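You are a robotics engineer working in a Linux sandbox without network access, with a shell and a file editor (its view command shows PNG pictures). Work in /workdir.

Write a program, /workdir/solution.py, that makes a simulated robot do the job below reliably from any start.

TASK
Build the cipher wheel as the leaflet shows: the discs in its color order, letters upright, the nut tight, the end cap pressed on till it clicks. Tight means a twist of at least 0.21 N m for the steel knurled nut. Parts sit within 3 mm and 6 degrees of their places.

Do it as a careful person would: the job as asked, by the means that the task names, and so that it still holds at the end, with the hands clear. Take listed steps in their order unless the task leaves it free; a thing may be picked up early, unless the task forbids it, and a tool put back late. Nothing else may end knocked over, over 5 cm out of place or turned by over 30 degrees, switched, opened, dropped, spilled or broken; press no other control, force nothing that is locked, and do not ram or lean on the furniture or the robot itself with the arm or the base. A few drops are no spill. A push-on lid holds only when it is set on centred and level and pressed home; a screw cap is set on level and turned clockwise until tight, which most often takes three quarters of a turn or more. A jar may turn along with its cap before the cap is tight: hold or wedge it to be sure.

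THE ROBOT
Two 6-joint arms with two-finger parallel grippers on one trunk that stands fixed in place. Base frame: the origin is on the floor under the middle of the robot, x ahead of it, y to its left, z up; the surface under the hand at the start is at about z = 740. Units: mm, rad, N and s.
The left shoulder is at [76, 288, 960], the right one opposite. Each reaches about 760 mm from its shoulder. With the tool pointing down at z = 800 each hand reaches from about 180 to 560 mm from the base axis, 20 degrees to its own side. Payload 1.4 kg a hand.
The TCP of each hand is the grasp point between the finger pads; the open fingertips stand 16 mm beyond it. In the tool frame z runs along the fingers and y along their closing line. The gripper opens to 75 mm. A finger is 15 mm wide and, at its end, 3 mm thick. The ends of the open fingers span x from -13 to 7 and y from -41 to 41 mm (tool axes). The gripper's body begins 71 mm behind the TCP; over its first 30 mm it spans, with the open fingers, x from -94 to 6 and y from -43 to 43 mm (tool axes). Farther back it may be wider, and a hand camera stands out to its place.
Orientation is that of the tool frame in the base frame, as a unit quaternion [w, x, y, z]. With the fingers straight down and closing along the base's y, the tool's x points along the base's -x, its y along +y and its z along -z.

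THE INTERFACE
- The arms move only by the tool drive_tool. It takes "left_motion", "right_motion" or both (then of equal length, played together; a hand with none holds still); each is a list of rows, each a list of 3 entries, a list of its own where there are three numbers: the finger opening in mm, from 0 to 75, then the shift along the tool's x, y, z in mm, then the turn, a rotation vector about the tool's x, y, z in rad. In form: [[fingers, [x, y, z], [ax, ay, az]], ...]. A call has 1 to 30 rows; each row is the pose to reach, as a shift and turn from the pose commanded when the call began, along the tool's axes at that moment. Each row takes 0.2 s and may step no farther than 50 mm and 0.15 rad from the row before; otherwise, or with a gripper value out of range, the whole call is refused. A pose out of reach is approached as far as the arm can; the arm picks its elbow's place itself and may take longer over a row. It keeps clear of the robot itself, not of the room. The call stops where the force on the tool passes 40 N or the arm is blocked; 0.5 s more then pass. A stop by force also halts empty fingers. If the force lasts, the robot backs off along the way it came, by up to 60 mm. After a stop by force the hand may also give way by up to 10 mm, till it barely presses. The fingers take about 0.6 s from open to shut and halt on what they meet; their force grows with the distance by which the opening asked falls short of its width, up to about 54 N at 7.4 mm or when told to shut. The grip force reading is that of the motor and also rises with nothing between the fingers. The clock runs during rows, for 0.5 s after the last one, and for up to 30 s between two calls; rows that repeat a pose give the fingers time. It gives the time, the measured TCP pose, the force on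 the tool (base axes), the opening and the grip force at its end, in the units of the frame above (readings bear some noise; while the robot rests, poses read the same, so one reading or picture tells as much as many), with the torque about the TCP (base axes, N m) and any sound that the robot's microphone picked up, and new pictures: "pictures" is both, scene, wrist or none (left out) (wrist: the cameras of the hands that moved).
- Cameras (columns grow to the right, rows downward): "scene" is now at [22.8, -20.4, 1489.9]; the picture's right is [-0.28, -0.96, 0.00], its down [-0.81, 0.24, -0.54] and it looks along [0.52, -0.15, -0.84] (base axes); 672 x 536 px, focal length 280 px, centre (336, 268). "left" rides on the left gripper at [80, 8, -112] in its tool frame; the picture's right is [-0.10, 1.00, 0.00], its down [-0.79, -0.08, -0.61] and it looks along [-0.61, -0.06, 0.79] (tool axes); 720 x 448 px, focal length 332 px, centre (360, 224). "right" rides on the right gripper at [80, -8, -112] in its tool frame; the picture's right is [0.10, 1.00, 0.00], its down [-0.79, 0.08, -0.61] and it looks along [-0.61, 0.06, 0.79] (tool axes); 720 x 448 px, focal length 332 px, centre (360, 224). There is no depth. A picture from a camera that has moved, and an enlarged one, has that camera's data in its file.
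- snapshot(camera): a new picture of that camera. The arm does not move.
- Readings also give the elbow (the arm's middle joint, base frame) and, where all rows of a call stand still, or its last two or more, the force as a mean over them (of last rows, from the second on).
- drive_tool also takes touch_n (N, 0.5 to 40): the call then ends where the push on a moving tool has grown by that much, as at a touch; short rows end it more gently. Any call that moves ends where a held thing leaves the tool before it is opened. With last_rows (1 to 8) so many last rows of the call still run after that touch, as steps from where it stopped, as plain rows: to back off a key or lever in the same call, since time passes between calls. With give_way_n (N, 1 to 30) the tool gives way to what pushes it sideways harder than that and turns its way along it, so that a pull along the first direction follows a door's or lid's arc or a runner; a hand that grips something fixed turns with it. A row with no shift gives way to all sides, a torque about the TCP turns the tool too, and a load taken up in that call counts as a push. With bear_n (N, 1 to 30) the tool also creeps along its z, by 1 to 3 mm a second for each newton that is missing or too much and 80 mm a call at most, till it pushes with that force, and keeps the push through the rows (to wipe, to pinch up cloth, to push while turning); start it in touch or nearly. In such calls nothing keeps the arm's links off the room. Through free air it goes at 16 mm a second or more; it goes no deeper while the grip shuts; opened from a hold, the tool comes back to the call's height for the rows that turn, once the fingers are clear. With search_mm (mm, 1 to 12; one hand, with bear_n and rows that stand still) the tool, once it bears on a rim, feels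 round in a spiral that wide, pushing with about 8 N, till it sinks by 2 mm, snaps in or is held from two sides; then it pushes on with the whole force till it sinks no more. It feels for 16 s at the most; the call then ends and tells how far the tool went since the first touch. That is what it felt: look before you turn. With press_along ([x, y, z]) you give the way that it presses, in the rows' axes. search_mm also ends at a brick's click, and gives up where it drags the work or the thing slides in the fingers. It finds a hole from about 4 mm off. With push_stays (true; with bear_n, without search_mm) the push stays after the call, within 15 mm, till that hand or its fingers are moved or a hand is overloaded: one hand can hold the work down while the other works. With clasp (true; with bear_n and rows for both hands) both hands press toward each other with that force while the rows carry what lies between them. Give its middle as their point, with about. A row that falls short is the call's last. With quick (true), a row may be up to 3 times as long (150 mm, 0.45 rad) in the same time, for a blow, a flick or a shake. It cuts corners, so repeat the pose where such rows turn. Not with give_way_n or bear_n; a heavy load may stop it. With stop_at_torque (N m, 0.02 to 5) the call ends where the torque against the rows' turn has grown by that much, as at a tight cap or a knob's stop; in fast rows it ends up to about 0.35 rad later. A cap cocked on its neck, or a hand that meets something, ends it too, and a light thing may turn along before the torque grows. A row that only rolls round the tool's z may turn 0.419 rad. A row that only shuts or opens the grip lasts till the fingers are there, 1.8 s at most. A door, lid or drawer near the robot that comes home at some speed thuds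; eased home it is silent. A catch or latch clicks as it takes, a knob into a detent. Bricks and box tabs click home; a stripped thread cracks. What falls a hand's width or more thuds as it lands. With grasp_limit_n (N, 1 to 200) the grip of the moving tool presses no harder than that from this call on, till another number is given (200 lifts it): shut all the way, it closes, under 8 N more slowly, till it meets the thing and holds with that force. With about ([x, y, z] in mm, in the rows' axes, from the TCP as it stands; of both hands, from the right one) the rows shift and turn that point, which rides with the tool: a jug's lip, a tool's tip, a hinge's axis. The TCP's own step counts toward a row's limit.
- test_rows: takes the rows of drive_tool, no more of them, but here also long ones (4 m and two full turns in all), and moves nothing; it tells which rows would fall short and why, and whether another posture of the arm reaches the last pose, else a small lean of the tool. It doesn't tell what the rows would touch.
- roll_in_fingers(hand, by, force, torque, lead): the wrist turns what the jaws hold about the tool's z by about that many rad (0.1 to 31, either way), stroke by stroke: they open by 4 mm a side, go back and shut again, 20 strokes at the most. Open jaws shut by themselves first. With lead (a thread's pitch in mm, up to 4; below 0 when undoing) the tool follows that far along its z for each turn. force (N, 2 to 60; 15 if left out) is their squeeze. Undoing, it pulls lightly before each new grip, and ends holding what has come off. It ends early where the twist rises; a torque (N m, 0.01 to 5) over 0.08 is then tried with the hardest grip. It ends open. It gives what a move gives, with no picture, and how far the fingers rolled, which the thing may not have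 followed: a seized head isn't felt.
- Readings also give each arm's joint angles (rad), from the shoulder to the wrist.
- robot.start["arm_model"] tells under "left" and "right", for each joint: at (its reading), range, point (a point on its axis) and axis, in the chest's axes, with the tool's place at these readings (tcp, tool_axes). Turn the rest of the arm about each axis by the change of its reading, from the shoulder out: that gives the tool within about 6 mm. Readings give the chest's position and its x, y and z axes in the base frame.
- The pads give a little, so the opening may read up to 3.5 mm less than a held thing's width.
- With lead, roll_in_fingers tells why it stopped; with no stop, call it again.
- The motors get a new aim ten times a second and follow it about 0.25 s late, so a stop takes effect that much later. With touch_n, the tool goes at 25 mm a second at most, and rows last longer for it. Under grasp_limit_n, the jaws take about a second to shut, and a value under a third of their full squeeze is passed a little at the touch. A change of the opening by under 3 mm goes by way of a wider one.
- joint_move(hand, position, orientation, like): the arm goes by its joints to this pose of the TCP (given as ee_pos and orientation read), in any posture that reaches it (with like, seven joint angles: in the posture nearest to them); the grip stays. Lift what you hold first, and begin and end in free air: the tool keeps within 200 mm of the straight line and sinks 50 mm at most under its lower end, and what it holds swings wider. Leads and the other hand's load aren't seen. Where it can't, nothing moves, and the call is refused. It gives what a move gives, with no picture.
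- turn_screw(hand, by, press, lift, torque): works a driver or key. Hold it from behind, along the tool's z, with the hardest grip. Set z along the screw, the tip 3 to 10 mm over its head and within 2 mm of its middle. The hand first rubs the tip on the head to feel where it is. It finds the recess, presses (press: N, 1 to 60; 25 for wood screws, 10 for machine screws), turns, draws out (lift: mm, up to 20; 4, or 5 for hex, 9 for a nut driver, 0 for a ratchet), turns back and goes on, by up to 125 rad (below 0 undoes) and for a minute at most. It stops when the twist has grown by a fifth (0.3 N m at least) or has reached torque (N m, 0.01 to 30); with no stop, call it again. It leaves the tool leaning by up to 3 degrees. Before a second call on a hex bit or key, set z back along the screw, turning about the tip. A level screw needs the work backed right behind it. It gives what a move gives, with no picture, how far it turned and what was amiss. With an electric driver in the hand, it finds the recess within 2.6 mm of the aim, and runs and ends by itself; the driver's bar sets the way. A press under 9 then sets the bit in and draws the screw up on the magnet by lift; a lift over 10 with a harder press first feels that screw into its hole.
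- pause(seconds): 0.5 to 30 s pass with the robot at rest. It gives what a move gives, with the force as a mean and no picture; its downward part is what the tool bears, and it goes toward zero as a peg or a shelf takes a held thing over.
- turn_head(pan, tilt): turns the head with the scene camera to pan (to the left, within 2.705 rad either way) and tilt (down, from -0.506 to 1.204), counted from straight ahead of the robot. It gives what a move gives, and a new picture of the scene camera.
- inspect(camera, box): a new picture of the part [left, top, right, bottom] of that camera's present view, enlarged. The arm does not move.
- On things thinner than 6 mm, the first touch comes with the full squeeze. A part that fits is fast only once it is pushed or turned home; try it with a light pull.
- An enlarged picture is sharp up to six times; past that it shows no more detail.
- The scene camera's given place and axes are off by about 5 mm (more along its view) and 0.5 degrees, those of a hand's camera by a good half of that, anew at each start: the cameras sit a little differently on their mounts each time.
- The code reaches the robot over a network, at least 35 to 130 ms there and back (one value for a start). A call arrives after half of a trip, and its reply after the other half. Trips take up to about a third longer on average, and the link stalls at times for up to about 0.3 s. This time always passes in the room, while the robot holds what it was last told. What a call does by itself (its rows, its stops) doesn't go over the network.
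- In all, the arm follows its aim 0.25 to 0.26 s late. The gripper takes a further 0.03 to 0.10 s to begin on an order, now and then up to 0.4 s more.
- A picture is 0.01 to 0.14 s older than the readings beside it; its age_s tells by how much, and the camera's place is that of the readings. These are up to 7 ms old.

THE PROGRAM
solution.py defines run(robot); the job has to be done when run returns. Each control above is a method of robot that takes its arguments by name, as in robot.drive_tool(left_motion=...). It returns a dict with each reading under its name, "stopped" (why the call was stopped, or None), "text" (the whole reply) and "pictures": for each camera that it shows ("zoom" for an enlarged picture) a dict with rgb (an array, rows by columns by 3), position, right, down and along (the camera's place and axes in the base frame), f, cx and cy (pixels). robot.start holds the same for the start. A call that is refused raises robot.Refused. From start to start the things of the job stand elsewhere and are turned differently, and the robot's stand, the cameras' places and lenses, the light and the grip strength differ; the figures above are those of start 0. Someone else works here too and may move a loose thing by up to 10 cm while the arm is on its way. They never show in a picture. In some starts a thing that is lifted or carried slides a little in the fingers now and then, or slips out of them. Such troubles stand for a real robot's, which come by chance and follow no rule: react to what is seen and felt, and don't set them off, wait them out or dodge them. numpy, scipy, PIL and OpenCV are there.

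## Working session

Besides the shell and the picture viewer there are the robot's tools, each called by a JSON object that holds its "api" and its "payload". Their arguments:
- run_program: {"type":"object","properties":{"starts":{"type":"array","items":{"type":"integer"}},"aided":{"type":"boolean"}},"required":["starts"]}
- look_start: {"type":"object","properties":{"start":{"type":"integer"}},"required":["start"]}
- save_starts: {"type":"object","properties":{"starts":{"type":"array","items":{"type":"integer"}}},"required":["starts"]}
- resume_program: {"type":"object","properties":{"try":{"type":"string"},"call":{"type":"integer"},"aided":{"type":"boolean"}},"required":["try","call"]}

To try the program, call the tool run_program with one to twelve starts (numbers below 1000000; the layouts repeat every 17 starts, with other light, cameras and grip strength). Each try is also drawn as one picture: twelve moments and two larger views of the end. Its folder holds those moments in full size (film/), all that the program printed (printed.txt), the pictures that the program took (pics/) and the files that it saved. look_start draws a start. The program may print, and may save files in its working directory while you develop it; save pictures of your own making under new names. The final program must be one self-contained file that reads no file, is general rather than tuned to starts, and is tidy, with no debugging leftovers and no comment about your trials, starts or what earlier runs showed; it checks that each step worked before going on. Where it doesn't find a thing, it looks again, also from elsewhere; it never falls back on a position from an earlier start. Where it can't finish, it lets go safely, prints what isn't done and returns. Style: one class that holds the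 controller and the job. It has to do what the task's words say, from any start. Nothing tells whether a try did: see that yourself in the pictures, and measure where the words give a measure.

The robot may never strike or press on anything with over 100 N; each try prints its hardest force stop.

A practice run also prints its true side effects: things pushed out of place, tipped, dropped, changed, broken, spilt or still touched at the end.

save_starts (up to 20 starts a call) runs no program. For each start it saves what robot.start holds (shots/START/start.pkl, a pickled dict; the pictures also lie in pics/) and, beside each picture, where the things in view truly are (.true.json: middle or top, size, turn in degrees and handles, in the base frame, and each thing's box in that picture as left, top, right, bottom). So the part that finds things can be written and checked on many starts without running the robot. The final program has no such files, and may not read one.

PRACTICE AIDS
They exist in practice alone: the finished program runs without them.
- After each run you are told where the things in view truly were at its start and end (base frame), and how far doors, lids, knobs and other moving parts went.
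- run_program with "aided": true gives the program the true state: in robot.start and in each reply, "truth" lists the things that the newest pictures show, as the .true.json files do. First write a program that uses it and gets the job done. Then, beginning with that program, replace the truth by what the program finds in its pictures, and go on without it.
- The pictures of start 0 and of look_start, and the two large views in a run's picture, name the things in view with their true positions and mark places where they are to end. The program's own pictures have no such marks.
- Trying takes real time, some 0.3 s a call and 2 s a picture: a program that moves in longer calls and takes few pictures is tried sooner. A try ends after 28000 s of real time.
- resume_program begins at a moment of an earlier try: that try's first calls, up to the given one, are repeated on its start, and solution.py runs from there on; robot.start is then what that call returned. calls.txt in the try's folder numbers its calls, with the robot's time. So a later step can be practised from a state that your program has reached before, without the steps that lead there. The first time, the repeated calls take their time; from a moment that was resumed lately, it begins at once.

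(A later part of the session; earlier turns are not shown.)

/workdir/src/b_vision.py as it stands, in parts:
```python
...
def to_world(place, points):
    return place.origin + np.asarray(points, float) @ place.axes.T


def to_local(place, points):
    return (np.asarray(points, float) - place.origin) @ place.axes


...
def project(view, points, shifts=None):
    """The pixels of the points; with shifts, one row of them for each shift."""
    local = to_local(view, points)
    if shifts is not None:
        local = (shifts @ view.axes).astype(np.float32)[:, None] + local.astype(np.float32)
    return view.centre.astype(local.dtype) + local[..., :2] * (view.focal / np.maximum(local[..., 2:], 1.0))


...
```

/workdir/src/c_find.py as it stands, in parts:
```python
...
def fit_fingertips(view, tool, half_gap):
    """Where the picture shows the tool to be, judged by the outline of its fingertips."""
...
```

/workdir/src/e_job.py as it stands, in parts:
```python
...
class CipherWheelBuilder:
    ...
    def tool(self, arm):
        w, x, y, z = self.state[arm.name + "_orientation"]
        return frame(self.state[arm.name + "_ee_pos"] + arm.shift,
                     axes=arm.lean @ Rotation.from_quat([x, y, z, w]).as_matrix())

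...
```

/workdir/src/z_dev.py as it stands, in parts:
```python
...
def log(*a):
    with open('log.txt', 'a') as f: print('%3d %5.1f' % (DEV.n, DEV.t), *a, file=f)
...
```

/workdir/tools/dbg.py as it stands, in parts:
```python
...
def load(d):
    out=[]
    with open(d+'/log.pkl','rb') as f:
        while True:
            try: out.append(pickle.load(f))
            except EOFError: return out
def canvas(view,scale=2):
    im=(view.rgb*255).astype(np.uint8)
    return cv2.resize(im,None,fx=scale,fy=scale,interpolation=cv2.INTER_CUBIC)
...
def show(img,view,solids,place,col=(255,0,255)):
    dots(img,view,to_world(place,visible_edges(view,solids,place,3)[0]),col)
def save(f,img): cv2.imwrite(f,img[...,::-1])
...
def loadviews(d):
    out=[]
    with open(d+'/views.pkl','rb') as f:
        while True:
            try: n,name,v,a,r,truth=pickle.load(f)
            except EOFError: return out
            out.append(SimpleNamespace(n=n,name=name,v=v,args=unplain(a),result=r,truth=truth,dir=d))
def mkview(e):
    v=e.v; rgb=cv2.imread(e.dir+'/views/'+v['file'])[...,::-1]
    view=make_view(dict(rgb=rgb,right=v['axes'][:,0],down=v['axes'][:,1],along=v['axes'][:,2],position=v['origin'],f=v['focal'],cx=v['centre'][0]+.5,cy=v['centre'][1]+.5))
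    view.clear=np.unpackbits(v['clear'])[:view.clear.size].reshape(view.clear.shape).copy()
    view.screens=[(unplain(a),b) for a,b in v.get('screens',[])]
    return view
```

{"api": "run_program", "payload": {"starts": [22,35,34,24], "aided": true}}

```text
start 22: the program ran to its end; ended at 513 s after 206 calls; force stops 0; side effects: none; picture: runs/016_start22/film.png
truly, at the start (base frame, mm): green iron foot middle [388.0, 23.0, 810.0], turned -125.0 degrees; blue cipher disc middle [357.0, -122.0, 746.0], turned 87.0 degrees; yellow cipher disc middle [488.0, 286.0, 746.0], turned 118.0 degrees; red cipher disc middle [330.0, 156.0, 746.0], turned 178.0 degrees; white cipher disc middle [504.0, 58.0, 746.0], turned 157.0 degrees; purple cipher disc middle [496.0, 186.0, 746.0], turned -7.0 degrees; orange cipher disc middle [287.0, -97.0, 746.0], turned 172.0 degrees; teal cipher disc middle [397.0, 153.0, 746.0], turned -86.0 degrees; brass post middle [447.0, -115.0, 799.0], turned 68.0 degrees; brass post middle [430.0, -160.0, 799.0], turned 68.0 degrees; maple bridge middle [276.0, 40.0, 745.0], turned 102.0 degrees; steel knurled nut middle [326.0, 308.0, 747.0], turned 136.0 degrees; white end cap middle [358.0, 237.0, 750.0], turned 29.0 degrees; post holder middle [438.0, -137.0, 748.0], turned -112.0 degrees; brass thumb nut middle [375.0, 344.0, 747.0], turned 90.0 degrees; cipher leaflet middle [386.0, -421.0, 873.0], turned -92.0 degrees
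truly, at the end (base frame, mm): green iron foot middle [388.0, 23.0, 810.0], turned -125.0 degrees; blue cipher disc middle [388.0, 23.0, 763.0], turned 132.0 degrees; yellow cipher disc middle [388.0, 24.0, 775.0], turned 87.0 degrees; red cipher disc middle [388.0, 23.0, 787.0], turned 178.0 degrees; white cipher disc middle [388.0, 23.0, 799.0], turned 156.0 degrees; purple cipher disc middle [388.0, 23.0, 811.0], turned -28.0 degrees; orange cipher disc middle [388.0, 24.0, 823.0], turned 161.0 degrees; teal cipher disc middle [388.0, 24.0, 835.0], turned -87.0 degrees; brass post middle [365.0, -9.0, 800.0], turned 104.0 degrees; brass post middle [411.0, 56.0, 800.0], turned 134.0 degrees; maple bridge middle [388.0, 23.0, 848.0], turned 54.0 degrees; steel knurled nut middle [388.0, 23.0, 860.0], turned 66.0 degrees; white end cap middle [388.0, 23.0, 881.0], turned -1.0 degrees; cipher leaflet middle [386.0, -421.0, 873.0], turned -92.0 degrees; red stamp handle middle [310.0, 520.0, 768.0], turned -90.0 degrees; brass thumb nut middle [355.0, 398.0, 747.0], turned 90.0 degrees
truly, parts that move: hole punch lever turns from 0 (shut) to 27 (open) degrees: -0 at the start, -0 to -0 on the way, -0 at the end; crayon case lid turns from 0 (shut) to 115 (open) degrees: -0 at the start, -0 to -0 on the way, -0 at the end
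The cipher wheel is built.

start 35: the program ran to its end; ended at 110 s after 36 calls; force stops 0; side effects: none; picture: runs/016_start35/film.png
truly, at the start (base frame, mm): green iron foot middle [358.0, 106.0, 810.0], turned -91.0 degrees; blue cipher disc middle [258.0, -102.0, 746.0], turned 61.0 degrees; yellow cipher disc middle [456.0, 332.0, 746.0], turned -151.0 degrees; red cipher disc middle [231.0, 96.0, 746.0], turned -101.0 degrees; white cipher disc middle [342.0, -38.0, 746.0], turned -135.0 degrees; purple cipher disc middle [444.0, 182.0, 746.0], turned 80.0 degrees; orange cipher disc middle [257.0, -7.0, 746.0], turned -60.0 degrees; teal cipher disc middle [348.0, 241.0, 746.0], turned 52.0 degrees; brass post middle [419.0, -33.0, 799.0], turned 83.0 degrees; brass post middle [413.0, -80.0, 799.0], turned 83.0 degrees; maple bridge middle [233.0, 199.0, 745.0], turned -72.0 degrees; steel knurled nut middle [257.0, 300.0, 747.0], turned -38.0 degrees; white end cap middle [242.0, 408.0, 750.0], turned 128.0 degrees; brass thumb nut middle [325.0, 394.0, 747.0], turned 90.0 degrees; post holder middle [416.0, -57.0, 748.0], turned -97.0 degrees; brass thumb nut middle [305.0, 448.0, 747.0], turned 90.0 degrees
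truly, at the end (base frame, mm): green iron foot middle [358.0, 106.0, 810.0], turned -91.0 degrees; blue cipher disc middle [258.0, -102.0, 746.0], turned 61.0 degrees; yellow cipher disc middle [456.0, 332.0, 746.0], turned -151.0 degrees; red cipher disc middle [231.0, 96.0, 746.0], turned -101.0 degrees; white cipher disc middle [342.0, -38.0, 746.0], turned -135.0 degrees; purple cipher disc middle [444.0, 182.0, 746.0], turned 80.0 degrees; orange cipher disc middle [270.0, 51.0, 746.0], turned -54.0 degrees; teal cipher disc middle [348.0, 241.0, 746.0], turned 52.0 degrees; brass post middle [419.0, -33.0, 799.0], turned 83.0 degrees; brass post middle [413.0, -80.0, 799.0], turned 83.0 degrees; maple bridge middle [233.0, 199.0, 745.0], turned -72.0 degrees; steel knurled nut middle [257.0, 300.0, 747.0], turned -38.0 degrees; white end cap middle [242.0, 408.0, 750.0], turned 128.0 degrees; cipher leaflet middle [359.0, -385.0, 873.0], turned -93.0 degrees; brass thumb nut middle [305.0, 448.0, 747.0], turned 90.0 degrees; brass thumb nut middle [325.0, 394.0, 747.0], turned 90.0 degrees
truly, parts that move: hole punch lever turns from 0 (shut) to 27 (open) degrees: -0 at the start, -0 to -0 on the way, -0 at the end
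Trying to put on the blue disc: the fingers do not get down beside the blue disc.
Trying to put on the blue disc: the fingers do not get down beside the blue disc.
Not done: put on the blue disc; put on the yellow disc; put on the red disc; put on the white disc; put on the purple disc; put on the orange disc; put on the teal disc; put on the first post; put on the second post; put on the bridge; put on the nut; tighten the nut; press on the end cap.

start 34: the program ran to its end; ended at 596 s after 252 calls; force stops 0; side effects: none; picture: runs/016_start34/film.png
truly, at the start (base frame, mm): green iron foot middle [563.0, -113.0, 810.0], turned -43.0 degrees; blue cipher disc middle [342.0, -312.0, 746.0], turned 98.0 degrees; yellow cipher disc middle [562.0, 109.0, 746.0], turned 169.0 degrees; red cipher disc middle [423.0, -38.0, 746.0], turned -57.0 degrees; white cipher disc middle [427.0, -309.0, 746.0], turned -28.0 degrees; purple cipher disc middle [533.0, 25.0, 746.0], turned -126.0 degrees; orange cipher disc middle [421.0, -176.0, 746.0], turned -170.0 degrees; teal cipher disc middle [483.0, 120.0, 746.0], turned -17.0 degrees; brass post middle [508.0, -255.0, 799.0], turned 97.0 degrees; brass post middle [513.0, -303.0, 799.0], turned 97.0 degrees; maple bridge middle [341.0, -152.0, 745.0], turned -104.0 degrees; steel knurled nut middle [349.0, 27.0, 747.0], turned 113.0 degrees; white end cap middle [378.0, 93.0, 750.0], turned 123.0 degrees; red stamp handle middle [360.0, 370.0, 768.0], turned -90.0 degrees; letter block middle [375.0, 500.0, 756.0], turned -90.0 degrees; letter frame middle [424.0, 370.0, 765.0], turned -90.0 degrees
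truly, at the end (base frame, mm): green iron foot middle [415.0, -59.0, 810.0], turned -37.0 degrees; blue cipher disc middle [414.0, -59.0, 763.0], turned 74.0 degrees; yellow cipher disc middle [415.0, -59.0, 775.0], turned 144.0 degrees; red cipher disc middle [415.0, -59.0, 787.0], turned -74.0 degrees; white cipher disc middle [415.0, -59.0, 799.0], turned 87.0 degrees; purple cipher disc middle [415.0, -59.0, 811.0], turned -131.0 degrees; orange cipher disc middle [415.0, -59.0, 823.0], turned -167.0 degrees; teal cipher disc middle [415.0, -59.0, 835.0], turned -52.0 degrees; brass post middle [446.0, -83.0, 800.0], turned 49.0 degrees; brass post middle [383.0, -35.0, 800.0], turned -131.0 degrees; maple bridge middle [415.0, -59.0, 848.0], turned 142.0 degrees; steel knurled nut middle [415.0, -59.0, 860.0], turned -21.0 degrees; white end cap middle [415.0, -59.0, 881.0], turned 118.0 degrees; red stamp handle middle [360.0, 370.0, 768.0], turned -90.0 degrees; letter block middle [375.0, 500.0, 756.0], turned -90.0 degrees; letter frame middle [424.0, 370.0, 765.0], turned -90.0 degrees
truly, parts that move: crayon case lid turns from 0 (shut) to 115 (open) degrees: -0 at the start, -0 to -0 on the way, -0 at the end; hole punch lever turns from 0 (shut) to 27 (open) degrees: -0 at the start, -0 to -0 on the way, -0 at the end
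The cipher wheel is built.

start 24: the program ran to its end; ended at 701 s after 275 calls; force stops 0; side effects: none; picture: runs/016_start24/film.png
truly, at the start (base frame, mm): green iron foot middle [472.0, 4.0, 810.0], turned -88.0 degrees; blue cipher disc middle [462.0, -209.0, 746.0], turned 77.0 degrees; yellow cipher disc middle [512.0, 237.0, 746.0], turned 107.0 degrees; red cipher disc middle [426.0, 193.0, 746.0], turned -29.0 degrees; white cipher disc middle [408.0, -107.0, 746.0], turned 87.0 degrees; purple cipher disc middle [555.0, 2.0, 746.0], turned 93.0 degrees; orange cipher disc middle [352.0, -203.0, 746.0], turned -24.0 degrees; teal cipher disc middle [418.0, 116.0, 746.0], turned 100.0 degrees; brass post middle [554.0, -98.0, 799.0], turned 108.0 degrees; brass post middle [569.0, -144.0, 799.0], turned 108.0 degrees; maple bridge middle [351.0, 20.0, 745.0], turned 38.0 degrees; steel knurled nut middle [568.0, 135.0, 747.0], turned 138.0 degrees; white end cap middle [365.0, 213.0, 750.0], turned 125.0 degrees; cipher leaflet middle [414.0, -481.0, 873.0], turned -91.0 degrees; brass thumb nut middle [425.0, 294.0, 747.0], turned 90.0 degrees; brass thumb nut middle [405.0, 348.0, 747.0], turned 90.0 degrees
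truly, at the end (base frame, mm): green iron foot middle [381.0, 46.0, 810.0], turned -91.0 degrees; blue cipher disc middle [381.0, 46.0, 763.0], turned 91.0 degrees; yellow cipher disc middle [381.0, 46.0, 775.0], turned 84.0 degrees; red cipher disc middle [381.0, 46.0, 787.0], turned -41.0 degrees; white cipher disc middle [381.0, 46.0, 799.0], turned 91.0 degrees; purple cipher disc middle [381.0, 46.0, 811.0], turned 91.0 degrees; orange cipher disc middle [381.0, 46.0, 823.0], turned -11.0 degrees; teal cipher disc middle [381.0, 46.0, 835.0], turned 127.0 degrees; brass post middle [382.0, 86.0, 800.0], turned 174.0 degrees; brass post middle [380.0, 6.0, 800.0], turned -178.0 degrees; maple bridge middle [381.0, 46.0, 848.0], turned -92.0 degrees; steel knurled nut middle [381.0, 46.0, 860.0], turned 26.0 degrees; white end cap middle [381.0, 46.0, 881.0], turned 115.0 degrees; cipher leaflet middle [407.0, -494.0, 873.0], turned -89.0 degrees; red stamp handle middle [360.0, 470.0, 768.0], turned -90.0 degrees; brass thumb nut middle [405.0, 348.0, 747.0], turned 90.0 degrees
truly, parts that move: crayon case lid turns from 0 (shut) to 115 (open) degrees: -0 at the start, -0 to -0 on the way, -0 at the end; hole punch lever turns from 0 (shut) to 27 (open) degrees: -0 at the start, -0 to -0 on the way, -0 at the end
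The cipher wheel is built.
```

```bash
cd /workdir; grep -v search_table runs/016_start35/log.txt | awk '$1>=12' | cut -c1-220 | head -70
```

```text
 12  51.6      drive r 5  [ 157.8 -437.1  951. ] gap 75.2 F [1.4, -1.4, 0.4] M [0.02, 0.03, 0.05]  
 13  58.3      drive l 18  [241.9 -58.3 821.1] gap 66.0 F [-0.5, -0.1, -0.1] M [-0.02, 0.01, 0.05]  
 14  59.5      drive l 3  [ 248.6 -107.3  801.2] gap 66.0 F [-1.4, 1.4, 0.5] M [-0.02, 0.0, -0.03]  
 14  59.5     locate blue m 0.73 q 0.80 d [-4.9 -8.5  7.8] yaw 0.0 lean [ 0.7 -0.1] 0.2s
 14  59.5  - grasp left blue disc
 15  60.8      drive l 2  [ 240.3 -115.9  778.7] gap 66.0 F [0.2, 0.9, -0.1] M [0.01, 0.01, -0.01]  
 16  62.1      drive l 6 {'touch_n': 4} [ 241.  -116.6  768. ] gap 66.0 F [-1.0, 1.0, 0.3] M [-0.01, 0.05, -0.01]  ["left hand out of reach, approached as far as the arm can: row 4 (row 4: the arm would meet the robot's 
 17  63.0      drive l 4 {'touch_n': 8} [ 241.  -116.6  768. ] gap 66.0 F [-0.6, 0.7, 0.4] M [-0.01, 0.02, 0.0]  ["left hand out of reach, approached as far as the arm can: row 1 (row 1: the arm would meet the robot's bo
 17  63.0 !! grasp the fingers do not get down beside the blue disc
 17  63.0 == back_off
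 18  64.0      drive l 1  [ 240.9 -116.6  767.9] gap 74.1 F [0.4, -0.8, 0.4] M [0.02, 0.0, -0.03]  
 19  65.2      drive l 3  [ 242.2 -116.4  791.2] gap 74.1 F [0.0, 0.5, -0.7] M [0.0, 0.02, -0.02]  
 19  65.2 == survey
 20  73.7      drive l 18  [183.1 429.6 985.5] gap 74.1 F [-0.5, -1.1, -0.8] M [0.0, 0.0, 0.02]  
 21  74.9      drive l 3  [158.  438.4 951.6] gap 74.1 F [0.7, -0.1, 0.6] M [-0.03, 0.0, 0.0]  
 24  76.0 == add blue disc
 24  76.0     plan left cost 1.3 tilt 5 take yaw 10
 25  92.1      drive l 18  [248.8 -61.5 830.2] gap 65.6 F [0.2, 1.5, 0.2] M [0.02, 0.01, -0.01]  
 26  93.3      drive l 3  [ 248.1 -105.3  804.9] gap 65.6 F [-0.9, -0.1, 0.1] M [0.02, 0.02, 0.01]  
 26  93.3     locate blue m 0.72 q 0.88 d [-4.7 -8.2  0.2] yaw -0.0 lean [ 0.9 -0. ] 0.3s
 26  93.3  - grasp left blue disc
 27  94.6      drive l 2  [ 242.9 -116.9  780.6] gap 65.6 F [-0.3, 1.3, 0.7] M [-0.04, -0.01, 0.01]  
 28  96.0      drive l 6 {'touch_n': 4} [ 242.7 -116.8  769. ] gap 65.6 F [0.8, -0.2, 0.3] M [0.0, 0.04, 0.0]  ["left hand out of reach, approached as far as the arm can: row 4 (row 4: the arm would meet the robot's body
 29  96.8      drive l 4 {'touch_n': 8} [ 242.7 -116.8  769. ] gap 65.6 F [0.4, -1.0, -0.3] M [-0.02, 0.03, -0.02]  ["left hand out of reach, approached as far as the arm can: row 1 (row 1: the arm would meet the robot's
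 29  96.8 !! grasp the fingers do not get down beside the blue disc
 29  96.8 == back_off
 30  97.8      drive l 1  [ 243.3 -117.6  768.8] gap 74.1 F [-0.1, 0.9, 0.3] M [-0.01, 0.01, 0.01]  
 31  99.0      drive l 3  [ 244.  -116.9  791.3] gap 74.1 F [0.0, 0.7, -0.9] M [-0.01, -0.02, -0.01]  
 31  99.0 == survey
 32 107.6      drive l 18  [180.6 415.5 983.5] gap 74.1 F [0.6, 0.3, 0.8] M [-0.06, 0.01, -0.01]  
 33 108.5      drive l 2  [155.  438.1 952.1] gap 74.1 F [-0.7, 0.0, 0.4] M [-0.05, 0.02, -0.01]  
 36 109.6 END cpu 52
```

View /workdir/runs/016_start35/film.png

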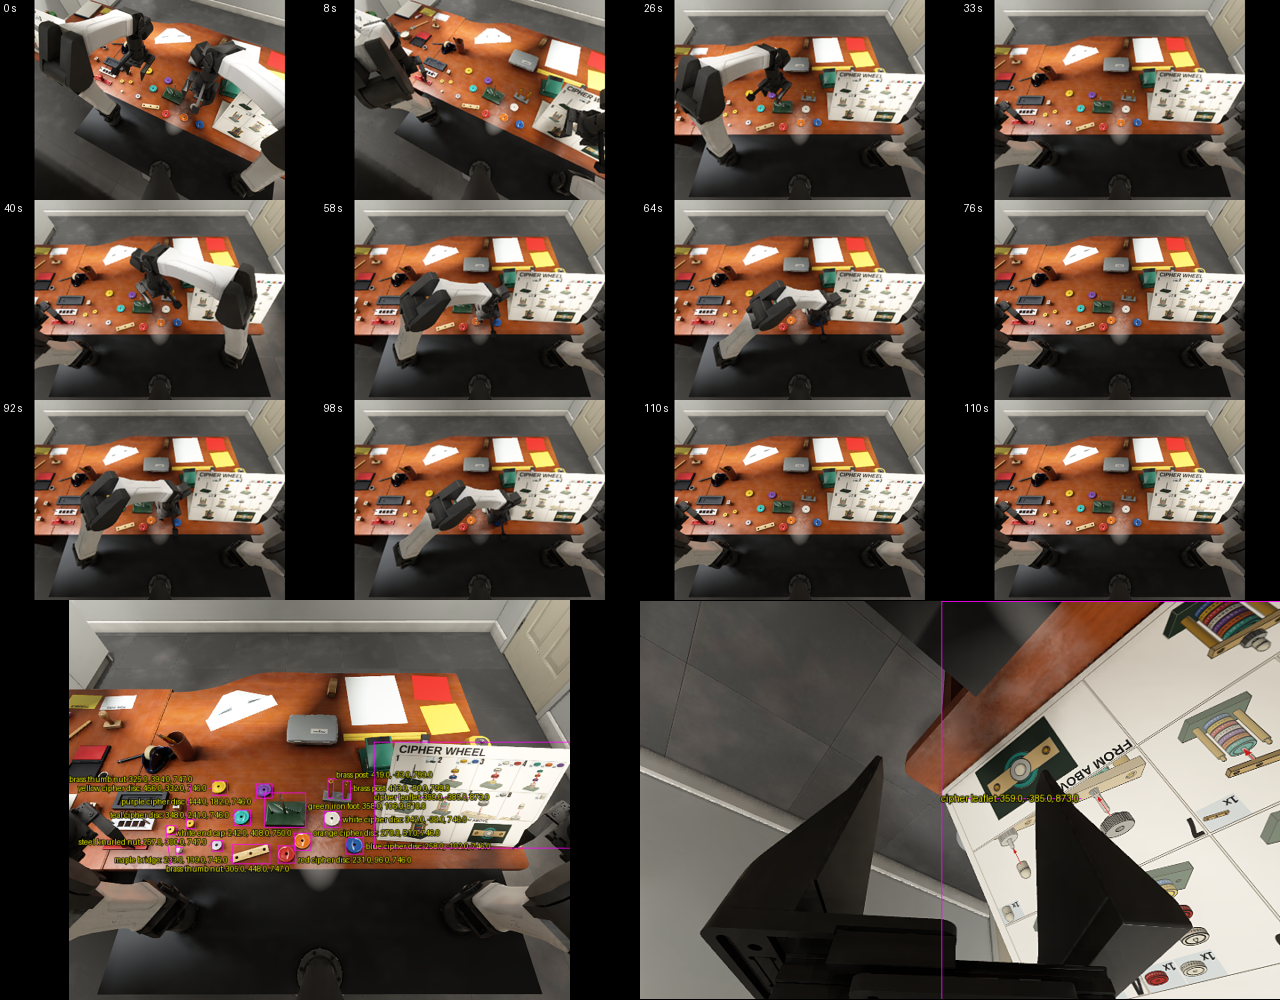

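```bash
cd /workdir && cat > tools/sec.sh <<'EOF'
#!/bin/bash
# sec.sh run from-pattern to-pattern
awk -v a="$2" -v b="$3" '$0~a{on=1} on&&$0~b{exit} on' /workdir/runs/$1/log.txt | grep -v search_table | sed -e 's/  */ /g' | cut -c1-${4:-170}
EOF
chmod +x tools/sec.sh; tools/sec.sh 016_start34 "add first post" "== tighten" | grep -v "drive . [0-9]* \["
```

```text
119 299.0 == add first post
119 299.0 plan right cost 1.6 tilt 5 take yaw 7
122 309.6 locate grey m 0.62 q 0.75 d [ 0.2 -1.9 -3.1] yaw -0.1 lean [-0.1 0.7] 0.5s
122 309.6 - grasp right first post
124 313.0 drive r 8 {'touch_n': 4} [ 504.2 -256.2 841.5] gap 30.1 F [0.3, 0.2, 0.4] M [0.01, 0.01, 0.0] 
124 313.0 locate grey m 0.62 q 0.74 d [ 0.4 -1.6 -0.1] yaw -0.3 lean [-0.2 0.7] 0.3s
126 316.0 fit_held m 0.40 q 0.44 d [-0.2 -0.9 -0.3] rot [ 0.5 0.3 -0.1] 0.3s
126 316.0 put yaw -41
127 323.2 - line_up right first post
127 323.2 fit_held m 0.35 q 0.43 d [ 0.3 -0.7 0.2] rot [-0. -0.1 0. ] 0.2s
127 323.2 locate green m 0.58 q 0.82 d [-2.7 0.5 2.8] yaw -0.1 lean [0. 0.2] 0.3s
127 323.2 OVER est [ 2.5 -1. 33.2] true [ 0.6 -0.5 34. ] tilt 1 ERR [ 1.6 -0.9 -0.8]
128 325.0 fit_held m 0.27 q 0.47 d [ 0.4 -0.5 0.3] rot [-0. -0.1 0. ] 0.3s
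128 325.0 locate green m 0.57 q 0.78 d [-0.2 0.4 0.2] yaw 0.1 lean [-0.1 0. ] 0.3s
128 325.0 OVER est [ 0.4 -1.1 22.2] true [-1.4 -0.5 24. ] tilt 1 ERR [ 1.6 -1. -1.8]
129 326.5 fit_held m 0.28 q 0.50 d [ 0.5 -0.7 0.4] rot [-0. -0.1 0. ] 0.3s
129 326.5 locate green m 0.60 q 0.80 d [-0.3 0.1 0.1] yaw 0.0 lean [ 0. -0.] 0.3s
129 326.5 OVER est [ 0.1 -0.6 22.3] true [-1.4 -0.5 23. ] tilt 1 ERR [ 1.3 -0.4 -0.7]
129 326.5 - lower_in right first post
130 328.9 drive r 5 {'touch_n': 5} [441.3 -78.2 845.6] gap 13.1 F [-1.8, -1.2, -1.2] M [0.02, 0.01, 0.0] TOUCH row 5 
130 328.9 - release right
132 331.2 locate green m 0.50 q 0.74 d [ 0.1 -0.1 -0. ] yaw -0.2 lean [ 0.1 -0. ] 0.4s
132 331.2 showing 0.37 0.0s
132 331.2 == add second post
132 331.2 plan right cost 1.9 tilt 5 take yaw 7
133 335.9 locate grey m 0.66 q 0.79 d [ 0.1 0.2 -3.6] yaw 0.1 lean [-0.2 0.6] 0.4s
133 335.9 - grasp right second post
135 339.5 drive r 8 {'touch_n': 4} [ 511.3 -305.3 838.5] gap 29.9 F [2.1, -0.1, 0.0] M [-0.02, 0.02, -0.02] 
135 339.5 locate grey m 0.64 q 0.75 d [0.3 0.6 0.3] yaw 0.1 lean [-0.4 0.5] 0.2s
137 342.2 fit_held m 0.43 q 0.47 d [-1.2 0.7 -0.5] rot [-0.5 0.1 0.2] 0.2s
137 342.2 put yaw 140
139 357.5 - line_up right second post
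139 357.5 fit_held SLID m 0.31 q 0.44 d [-3.7 -2.8 -1. ] rot [ 0.7 -1.3 -0. ] 0.2s
139 357.5 locate green m 0.42 q 0.78 d [2.9 1.8 4.1] yaw -0.1 lean [-0.1 -0.3] 0.4s
139 357.5 OVER est [-3.1 2.6 32.5] true [-1.6 0.5 34. ] tilt 1 ERR [-1.3 1. -1.5]
140 359.3 fit_held m 0.25 q 0.44 d [ 0. -0.1 -0.1] rot [0. 0.1 0. ] 0.2s
140 359.3 locate green m 0.43 q 0.80 d [ 0.7 -0.5 0.3] yaw -0.1 lean [-0. -0.] 0.2s
140 359.3 OVER est [-1.2 0.7 22.9] true [ 0.4 -1.5 24. ] tilt 1 ERR [-1.4 1.2 -1.1]
141 360.7 fit_held m 0.21 q 0.41 d [ 0. -0.2 -0. ] rot [-0. 0. 0.] 0.2s
141 360.7 locate green m 0.43 q 0.76 d [ 0. -0. -0.2] yaw -0.0 lean [-0. 0.] 0.2s
141 360.7 OVER est [ 0.2 0. 22.8] true [ 2.4 -1.5 24. ] tilt 1 ERR [-2. 0.6 -1.2]
141 360.7 - lower_in right second post
142 362.4 drive r 5 {'touch_n': 5} [387.6 -38.5 855. ] gap 13.1 F [-0.8, -0.5, -1.4] M [-0.04, 0.03, 0.01] TOUCH row 4 
143 363.5 drive r 3 {'touch_n': 9} [387.2 -38.8 854.7] gap 13.1 F [-2.5, -0.9, 0.4] M [-0.01, 0.03, -0.03] TOUCH row 3 
144 364.7 - line_up right second post
144 364.7 fit_held m 0.17 q 0.37 d [-0.1 -0.2 -0.1] rot [-0. 0. 0.] 0.2s
144 364.7 locate green m 0.43 q 0.77 d [-0.3 0.8 0.6] yaw 0.1 lean [-0. -0.] 0.3s
144 364.7 OVER est [ 0.3 -1. 22.3] true [ 2.4 -2.5 24. ] tilt 1 ERR [-1.7 0.7 -1.7]
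145 366.2 fit_held m 0.20 q 0.41 d [-0.1 -0.2 -0.1] rot [0. 0. 0.] 0.3s
145 366.2 locate green m 0.43 q 0.77 d [-0.2 0.3 -0.2] yaw 0.0 lean [0. 0.] 0.4s
145 366.2 OVER est [ 0.4 -1. 22.4] true [ 2.4 -2.5 24. ] tilt 1 ERR [-1.6 0.6 -1.6]
146 367.9 fit_held m 0.20 q 0.40 d [-0.1 -0.3 -0. ] rot [0. 0. 0.] 0.2s
146 367.9 locate green m 0.43 q 0.77 d [-0.7 0.6 -0.2] yaw 0.2 lean [0. 0.] 0.3s
146 367.9 OVER est [ 1.7 0.2 23.9] true [ 3.4 -1.5 25. ] tilt 1 ERR [-1.5 0.7 -1.1]
147 369.5 fit_held m 0.23 q 0.41 d [-0.1 -0.1 -0.1] rot [-0. 0.1 0. ] 0.3s
147 369.5 locate green m 0.43 q 0.79 d [-0.4 0.4 0.2] yaw 0.1 lean [-0. -0.] 0.3s
147 369.5 OVER est [-1.4 -0.8 22.4] true [ 0.4 -2.5 24. ] tilt 1 ERR [-1.4 1. -1.6]
148 371.2 fit_held m 0.26 q 0.44 d [ 0.1 -0.6 0.1] rot [ 0.1 -0. 0. ] 0.3s
148 371.2 locate green m 0.43 q 0.76 d [ 0.8 -0.6 -0.2] yaw -0.2 lean [0.1 0. ] 0.3s
148 371.2 OVER est [ 0.1 0.9 24. ] true [ 1.4 -0.5 25. ] tilt 1 ERR [-1. 0.3 -1. ]
148 371.2 - lower_in right second post
149 373.3 drive r 5 {'touch_n': 5} [386.2 -36.3 855. ] gap 13.1 F [0.4, 0.0, -0.5] M [-0.03, 0.01, 0.0] TOUCH row 4 
150 374.4 drive r 3 {'touch_n': 9} [385.7 -36.8 854.9] gap 13.1 F [-0.6, -0.7, -0.4] M [-0.04, 0.0, 0.01] TOUCH row 3 
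151 375.5 - line_up right second post
151 375.5 fit_held m 0.21 q 0.37 d [-0.1 -0.4 -0. ] rot [0. 0. 0.] 0.3s
151 375.5 locate green m 0.44 q 0.77 d [ 0.9 -1.1 0.4] yaw -0.2 lean [-0.1 -0.1] 0.5s
151 375.5 OVER est [-0.2 1.1 22.3] true [ 1.4 -0.5 24. ] tilt 1 ERR [-1.2 1. -1.7]
152 377.4 fit_held m 0.19 q 0.38 d [-0.2 -0.3 -0.1] rot [0. 0.1 0. ] 0.3s
152 377.4 locate green m 0.43 q 0.80 d [-0.4 -0.5 -0.3] yaw -0.0 lean [0.1 0. ] 0.4s
152 377.4 OVER est [ 3.6 1.7 25.2] true [ 5.4 -0.5 27. ] tilt 1 ERR [-1.7 1.3 -1.8]
153 379.0 fit_held m 0.17 q 0.34 d [ 0. -0.2 -0. ] rot [ 0. -0. 0.] 0.3s
153 379.0 locate green m 0.41 q 0.79 d [ 0.1 0.3 -0. ] yaw 0.1 lean [-0.1 -0. ] 0.4s
153 379.0 OVER est [ 3.2 -0.3 24.3] true [ 4.4 -2.5 26. ] tilt 1 ERR [-1. 1.5 -1.7]
153 379.0 - lower_in right second post
154 381.1 drive r 5 {'touch_n': 5} [388.7 -39.7 855. ] gap 13.1 F [-1.2, 0.0, -0.8] M [-0.03, 0.01, 0.02] TOUCH row 4 
155 382.2 drive r 3 {'touch_n': 9} [388.3 -39.4 854.8] gap 13.1 F [-1.3, -0.8, 0.7] M [0.01, 0.03, 0.02] TOUCH row 3 
156 383.4 - line_up right second post
156 383.4 fit_held m 0.12 q 0.34 d [ 0. -0.1 -0. ] rot [-0.1 0. 0. ] 0.4s
156 383.4 locate green m 0.40 q 0.79 d [ 0.1 -0.1 0.1] yaw -0.1 lean [0. 0.] 0.6s
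156 383.4 OVER est [ 2. -1.9 21.9] true [ 4.4 -3.5 23. ] tilt 1 ERR [-2. 1. -1.1]
157 385.4 fit_held m 0.20 q 0.43 d [-0.3 -0.1 -0.1] rot [-0. 0. 0.] 0.3s
157 385.4 locate green m 0.43 q 0.77 d [-1.1 2. 0.3] yaw 0.3 lean [-0. -0.] 0.3s
157 385.4 OVER est [-1.7 -1.6 22.6] true [ 0.4 -3.5 24. ] tilt 1 ERR [-1.6 1.4 -1.4]
158 387.1 fit_held m 0.26 q 0.42 d [ 0.1 -0.1 -0. ] rot [-0. 0.1 0. ] 0.3s
158 387.1 locate green m 0.43 q 0.80 d [-0.1 -0.2 -0.2] yaw 0.1 lean [0. 0.] 0.3s
158 387.1 OVER est [-2.8 -0.2 22.9] true [-0.6 -1.5 24. ] tilt 1 ERR [-1.8 0.8 -1.1]
158 387.1 - lower_in right second post
159 389.5 drive r 5 {'touch_n': 5} [382.9 -34. 844.5] gap 13.1 F [-1.4, -0.3, 0.4] M [0.03, 0.0, 0.01] TOUCH row 5 
159 389.5 - release right
161 391.8 locate green m 0.39 q 0.73 d [ 0. -0.2 -0.2] yaw -0.1 lean [-0. -0.] 0.4s
161 391.8 showing 0.37 0.0s
161 391.8 == add bridge
161 391.8 plan right cost 3.8 tilt 10 take yaw 76
162 396.8 locate maple m 0.79 q 0.91 d [ 0.3 1.7 -4.5] yaw -0.1 lean [-0.1 0.1] 0.3s
162 396.8 - grasp right bridge
164 399.8 drive r 5 {'touch_n': 4} [ 340.8 -152.6 757.6] gap 45.2 F [1.0, 0.4, 0.9] M [-0.03, 0.08, 0.02] TOUCH row 5 
164 399.8 locate maple m 0.73 q 0.84 d [ 0.1 0.3 -0.1] yaw -0.1 lean [-0.4 0.3] 0.1s
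166 403.0 fit_held m 0.57 q 0.78 d [-0.2 -0.7 -0.7] rot [0.6 0.2 0. ] 0.3s
166 403.0 put yaw -36
168 410.6 - line_up right bridge
168 410.6 fit_held m 0.51 q 0.77 d [ 2. -0.2 -0.1] rot [ 0.1 -0.1 -0.1] 0.2s
168 410.6 locate green m 0.47 q 0.87 d [-1.3 -5.7 1.5] yaw -0.3 lean [0.2 0.3] 0.4s
168 410.6 OVER est [ -0.6 6.1 156.5] true [ -2. 6. 157.] tilt 2 ERR [ 1.3 0. -0.5]
169 412.5 fit_held m 0.52 q 0.77 d [ 2.3 -0.1 0. ] rot [ 0.1 -0. -0.1] 0.4s
169 412.5 locate green m 0.47 q 0.88 d [0. 0.2 0.2] yaw 0.0 lean [-0. -0.] 0.5s
169 412.5 OVER est [ -0.1 0.1 145.2] true [ -1. 0. 145.] tilt 1 ERR [0.9 0.1 0.2]
169 412.5 - lower_in right bridge
170 416.3 drive r 10 {'touch_n': 5} [412.1 -56.9 863. ] gap 23.2 F [0.6, 1.2, 0.6] M [0.03, -0.03, 0.01] TOUCH row 10 
170 416.3 - release right
172 418.6 locate green m 0.43 q 0.84 d [-0.2 0.3 -0.4] yaw 0.1 lean [0.1 0.1] 0.7s
172 418.6 showing 0.69 0.0s
172 418.6 == add nut
172 418.6 plan right cost 0.3 tilt 0 take yaw 60
174 425.8 locate steel m 0.63 q 0.71 d [0.9 0.7 2.8] yaw -0.0 lean [-0.1 -0.2] 0.2s
174 425.8 - grasp right nut
176 429.1 drive r 7 {'touch_n': 4} [348.5 28.9 759.8] gap 50.3 F [0.1, 0.2, 1.5] M [0.04, 0.02, -0.03] TOUCH row 7 
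176 429.1 locate steel m 0.51 q 0.55 d [-1.1 1.8 0.3] yaw -0.0 lean [-0.2 -0.6] 0.2s
178 432.1 fit_held m 0.38 q 0.51 d [-1.9 -0.2 -1.6] rot [-0.1 -1. -0. ] 0.1s
178 432.1 put yaw -26
179 437.6 - line_up right nut
179 437.6 fit_held m 0.33 q 0.52 d [ 1.4 -0.2 0.4] rot [-0. -0.3 0. ] 0.2s
179 437.6 locate green m 0.42 q 0.79 d [-0.7 -0.5 -2.1] yaw 0.0 lean [ 0.2 -0.1] 0.6s
179 437.6 OVER est [ -1.3 2.8 163.6] true [ -3. 3. 164.] tilt 0 ERR [ 1.6 -0.2 -0.4]
180 439.7 fit_held m 0.29 q 0.50 d [1.9 0. 0.6] rot [-0. -0.2 0. ] 0.2s
180 439.7 locate green m 0.43 q 0.76 d [ 0.4 0.2 -0.1] yaw -0.1 lean [-0. -0.1] 0.5s
180 439.7 OVER est [ -0.3 0.8 146.7] true [ -1. 1. 147.] tilt 0 ERR [ 0.6 -0.2 -0.3]
180 439.7 - lower_in right nut
181 442.7 drive r 7 {'touch_n': 5} [412.7 -57.4 880.4] gap 28.8 F [-2.4, -0.2, -1.8] M [0.14, -0.22, 0.0] TOUCH row 7 
181 442.7 - release right
183 445.0 locate green m 0.37 q 0.75 d [-0.8 0.5 0.3] yaw 0.0 lean [0.1 0. ] 0.4s
183 445.0 showing 0.49 0.0s
```

```bash
cd /workdir && cat > tools/held.py <<'EOF'
exec(open('/workdir/tools/dbg.py').read())
# held.py run n n n ...
ns=list(map(int,sys.argv[2:]))
es=[e for e in loadviews('runs/'+sys.argv[1]) if e.name=='fit_held' and e.n in ns]
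ims=[];S=3
for e in es:
    view=mkview(e); tool,solids,guess,_=e.args
    im=canvas(view,S); raw=im.copy()
    show(im,view,solids,e.result)
    c=project(view,to_world(guess,[0,0,solids[0].high*.6]))*S
    x0=int(c[0]-200); y0=max(0,int(c[1]-260))
    ims.append(np.vstack([raw[y0:y0+520,x0:x0+400],im[y0:y0+520,x0:x0+400]]))
save('view/p1.png',np.hstack(ims))
EOF
python3 tools/held.py 016_start34 166 169 178 180
```

```text
(no output)
```

View /workdir/view/p1.png

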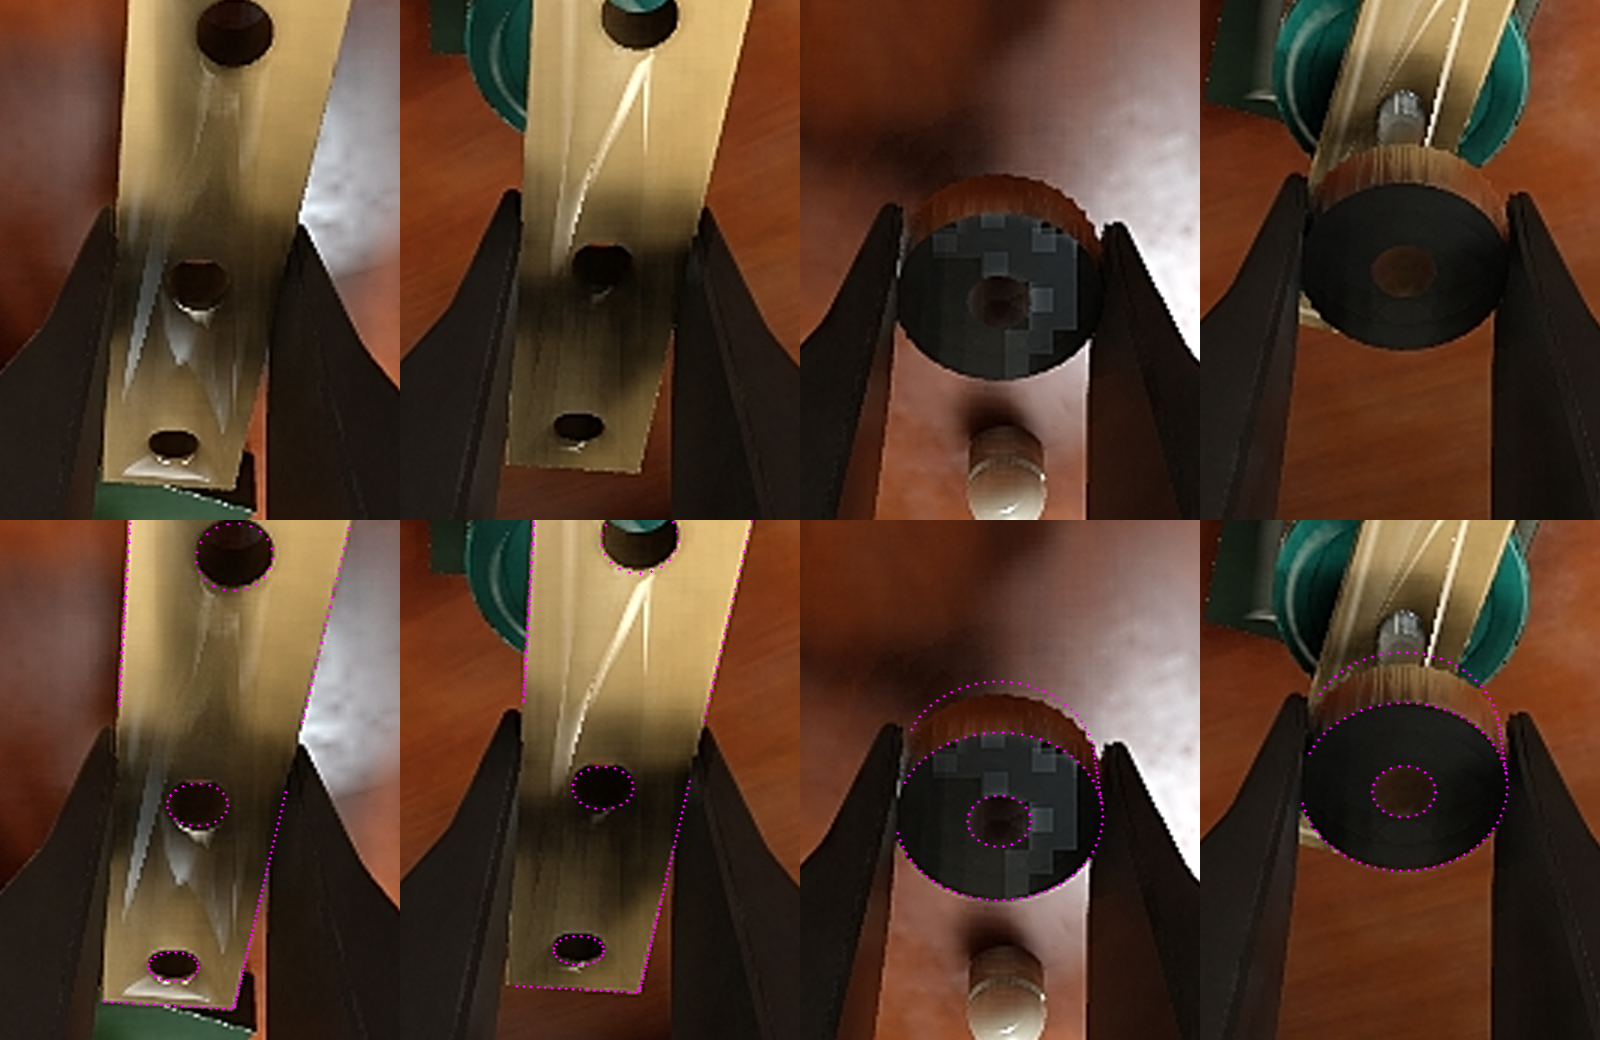

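```bash
cd /workdir && cat > tools/p3.py <<'EOF'
exec(open('/workdir/tools/dbg.py').read())
L={n:r for n,name,r,kw in load('runs/016_start34')}
for e in [e for e in loadviews('runs/016_start34') if e.name=='fit_held' and e.n in (126,127,129,137,139,141,166,168,169,178,179,180)]:
    view=mkview(e); tool,solids,guess,_=e.args
    tips=fit_fingertips(view,tool,L[e.n]['right_finger_gap']/2) 
    view.clear[:]=1
    tips=fit_fingertips(view,tool,L[e.n]['right_finger_gap']/2) 
    print(e.n,'cam in tool',to_local(tool,view.origin),np.degrees(Rotation.from_matrix(tool.axes.T@view.axes).as_rotvec()),'tips',to_local(tool,tips.origin),'q %.2f'%tips.quality,'part',to_local(tool,e.result.origin))
EOF
python3 tools/p3.py
```

```text
126 cam in tool [  80.93   -9.71 -106.88] [-30.68 -27.67  81.  ] tips [-0.86  0.19  1.14] q 0.66 part [ 4.19 -0.92 96.39]
127 cam in tool [  81.46  -10.45 -106.95] [-30.54 -27.63  81.09] tips [-0.02 -0.79  1.17] q 0.69 part [ 4.54 -1.59 96.63]
129 cam in tool [  81.63  -10.41 -106.96] [-30.45 -27.63  81.1 ] tips [ 0.22 -0.87  1.33] q 0.71 part [ 4.72 -1.63 96.74]
137 cam in tool [  80.96   -9.65 -106.75] [-30.73 -27.66  81.07] tips [-0.6   0.21  0.79] q 0.61 part [ 3.83  0.66 96.28]
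139 cam in tool [  79.44  -11.28 -106.37] [-30.65 -27.77  80.98] tips [-2.17 -1.59  1.13] q 0.63 part [ 0.14 -2.14 95.26]
141 cam in tool [  79.6   -11.63 -106.54] [-30.72 -27.79  81.06] tips [-2.33 -1.86  1.58] q 0.57 part [ 0.18 -2.38 95.25]
166 cam in tool [  79.7    -9.8  -106.72] [-30.58 -27.83  81.11] tips [-1.82 -0.32  1.24] q 0.66 part [-0.85 -0.66 17.86]
168 cam in tool [  81.61  -10.27 -106.94] [-30.62 -27.69  81.17] tips [ 0.63 -0.74  0.33] q 0.69 part [ 1.13 -0.86 17.77]
169 cam in tool [  81.69  -10.3  -106.79] [-30.59 -27.62  81.09] tips [ 0.83 -0.64  0.59] q 0.72 part [ 1.43 -0.79 17.87]
178 cam in tool [  79.44  -10.04 -106.91] [-30.66 -27.63  81.  ] tips [-1.66 -0.2   0.06] q 0.79 part [-3.41 -0.23 18.27]
179 cam in tool [  81.3   -10.16 -106.8 ] [-30.65 -27.68  81.11] tips [-0.1  -0.46  0.9 ] q 0.75 part [-1.97 -0.48 18.65]
180 cam in tool [  81.36  -10.04 -106.52] [-30.63 -27.55  81.07] tips [ 0.11 -0.14  1.41] q 0.73 part [-1.54 -0.22 18.84]
```

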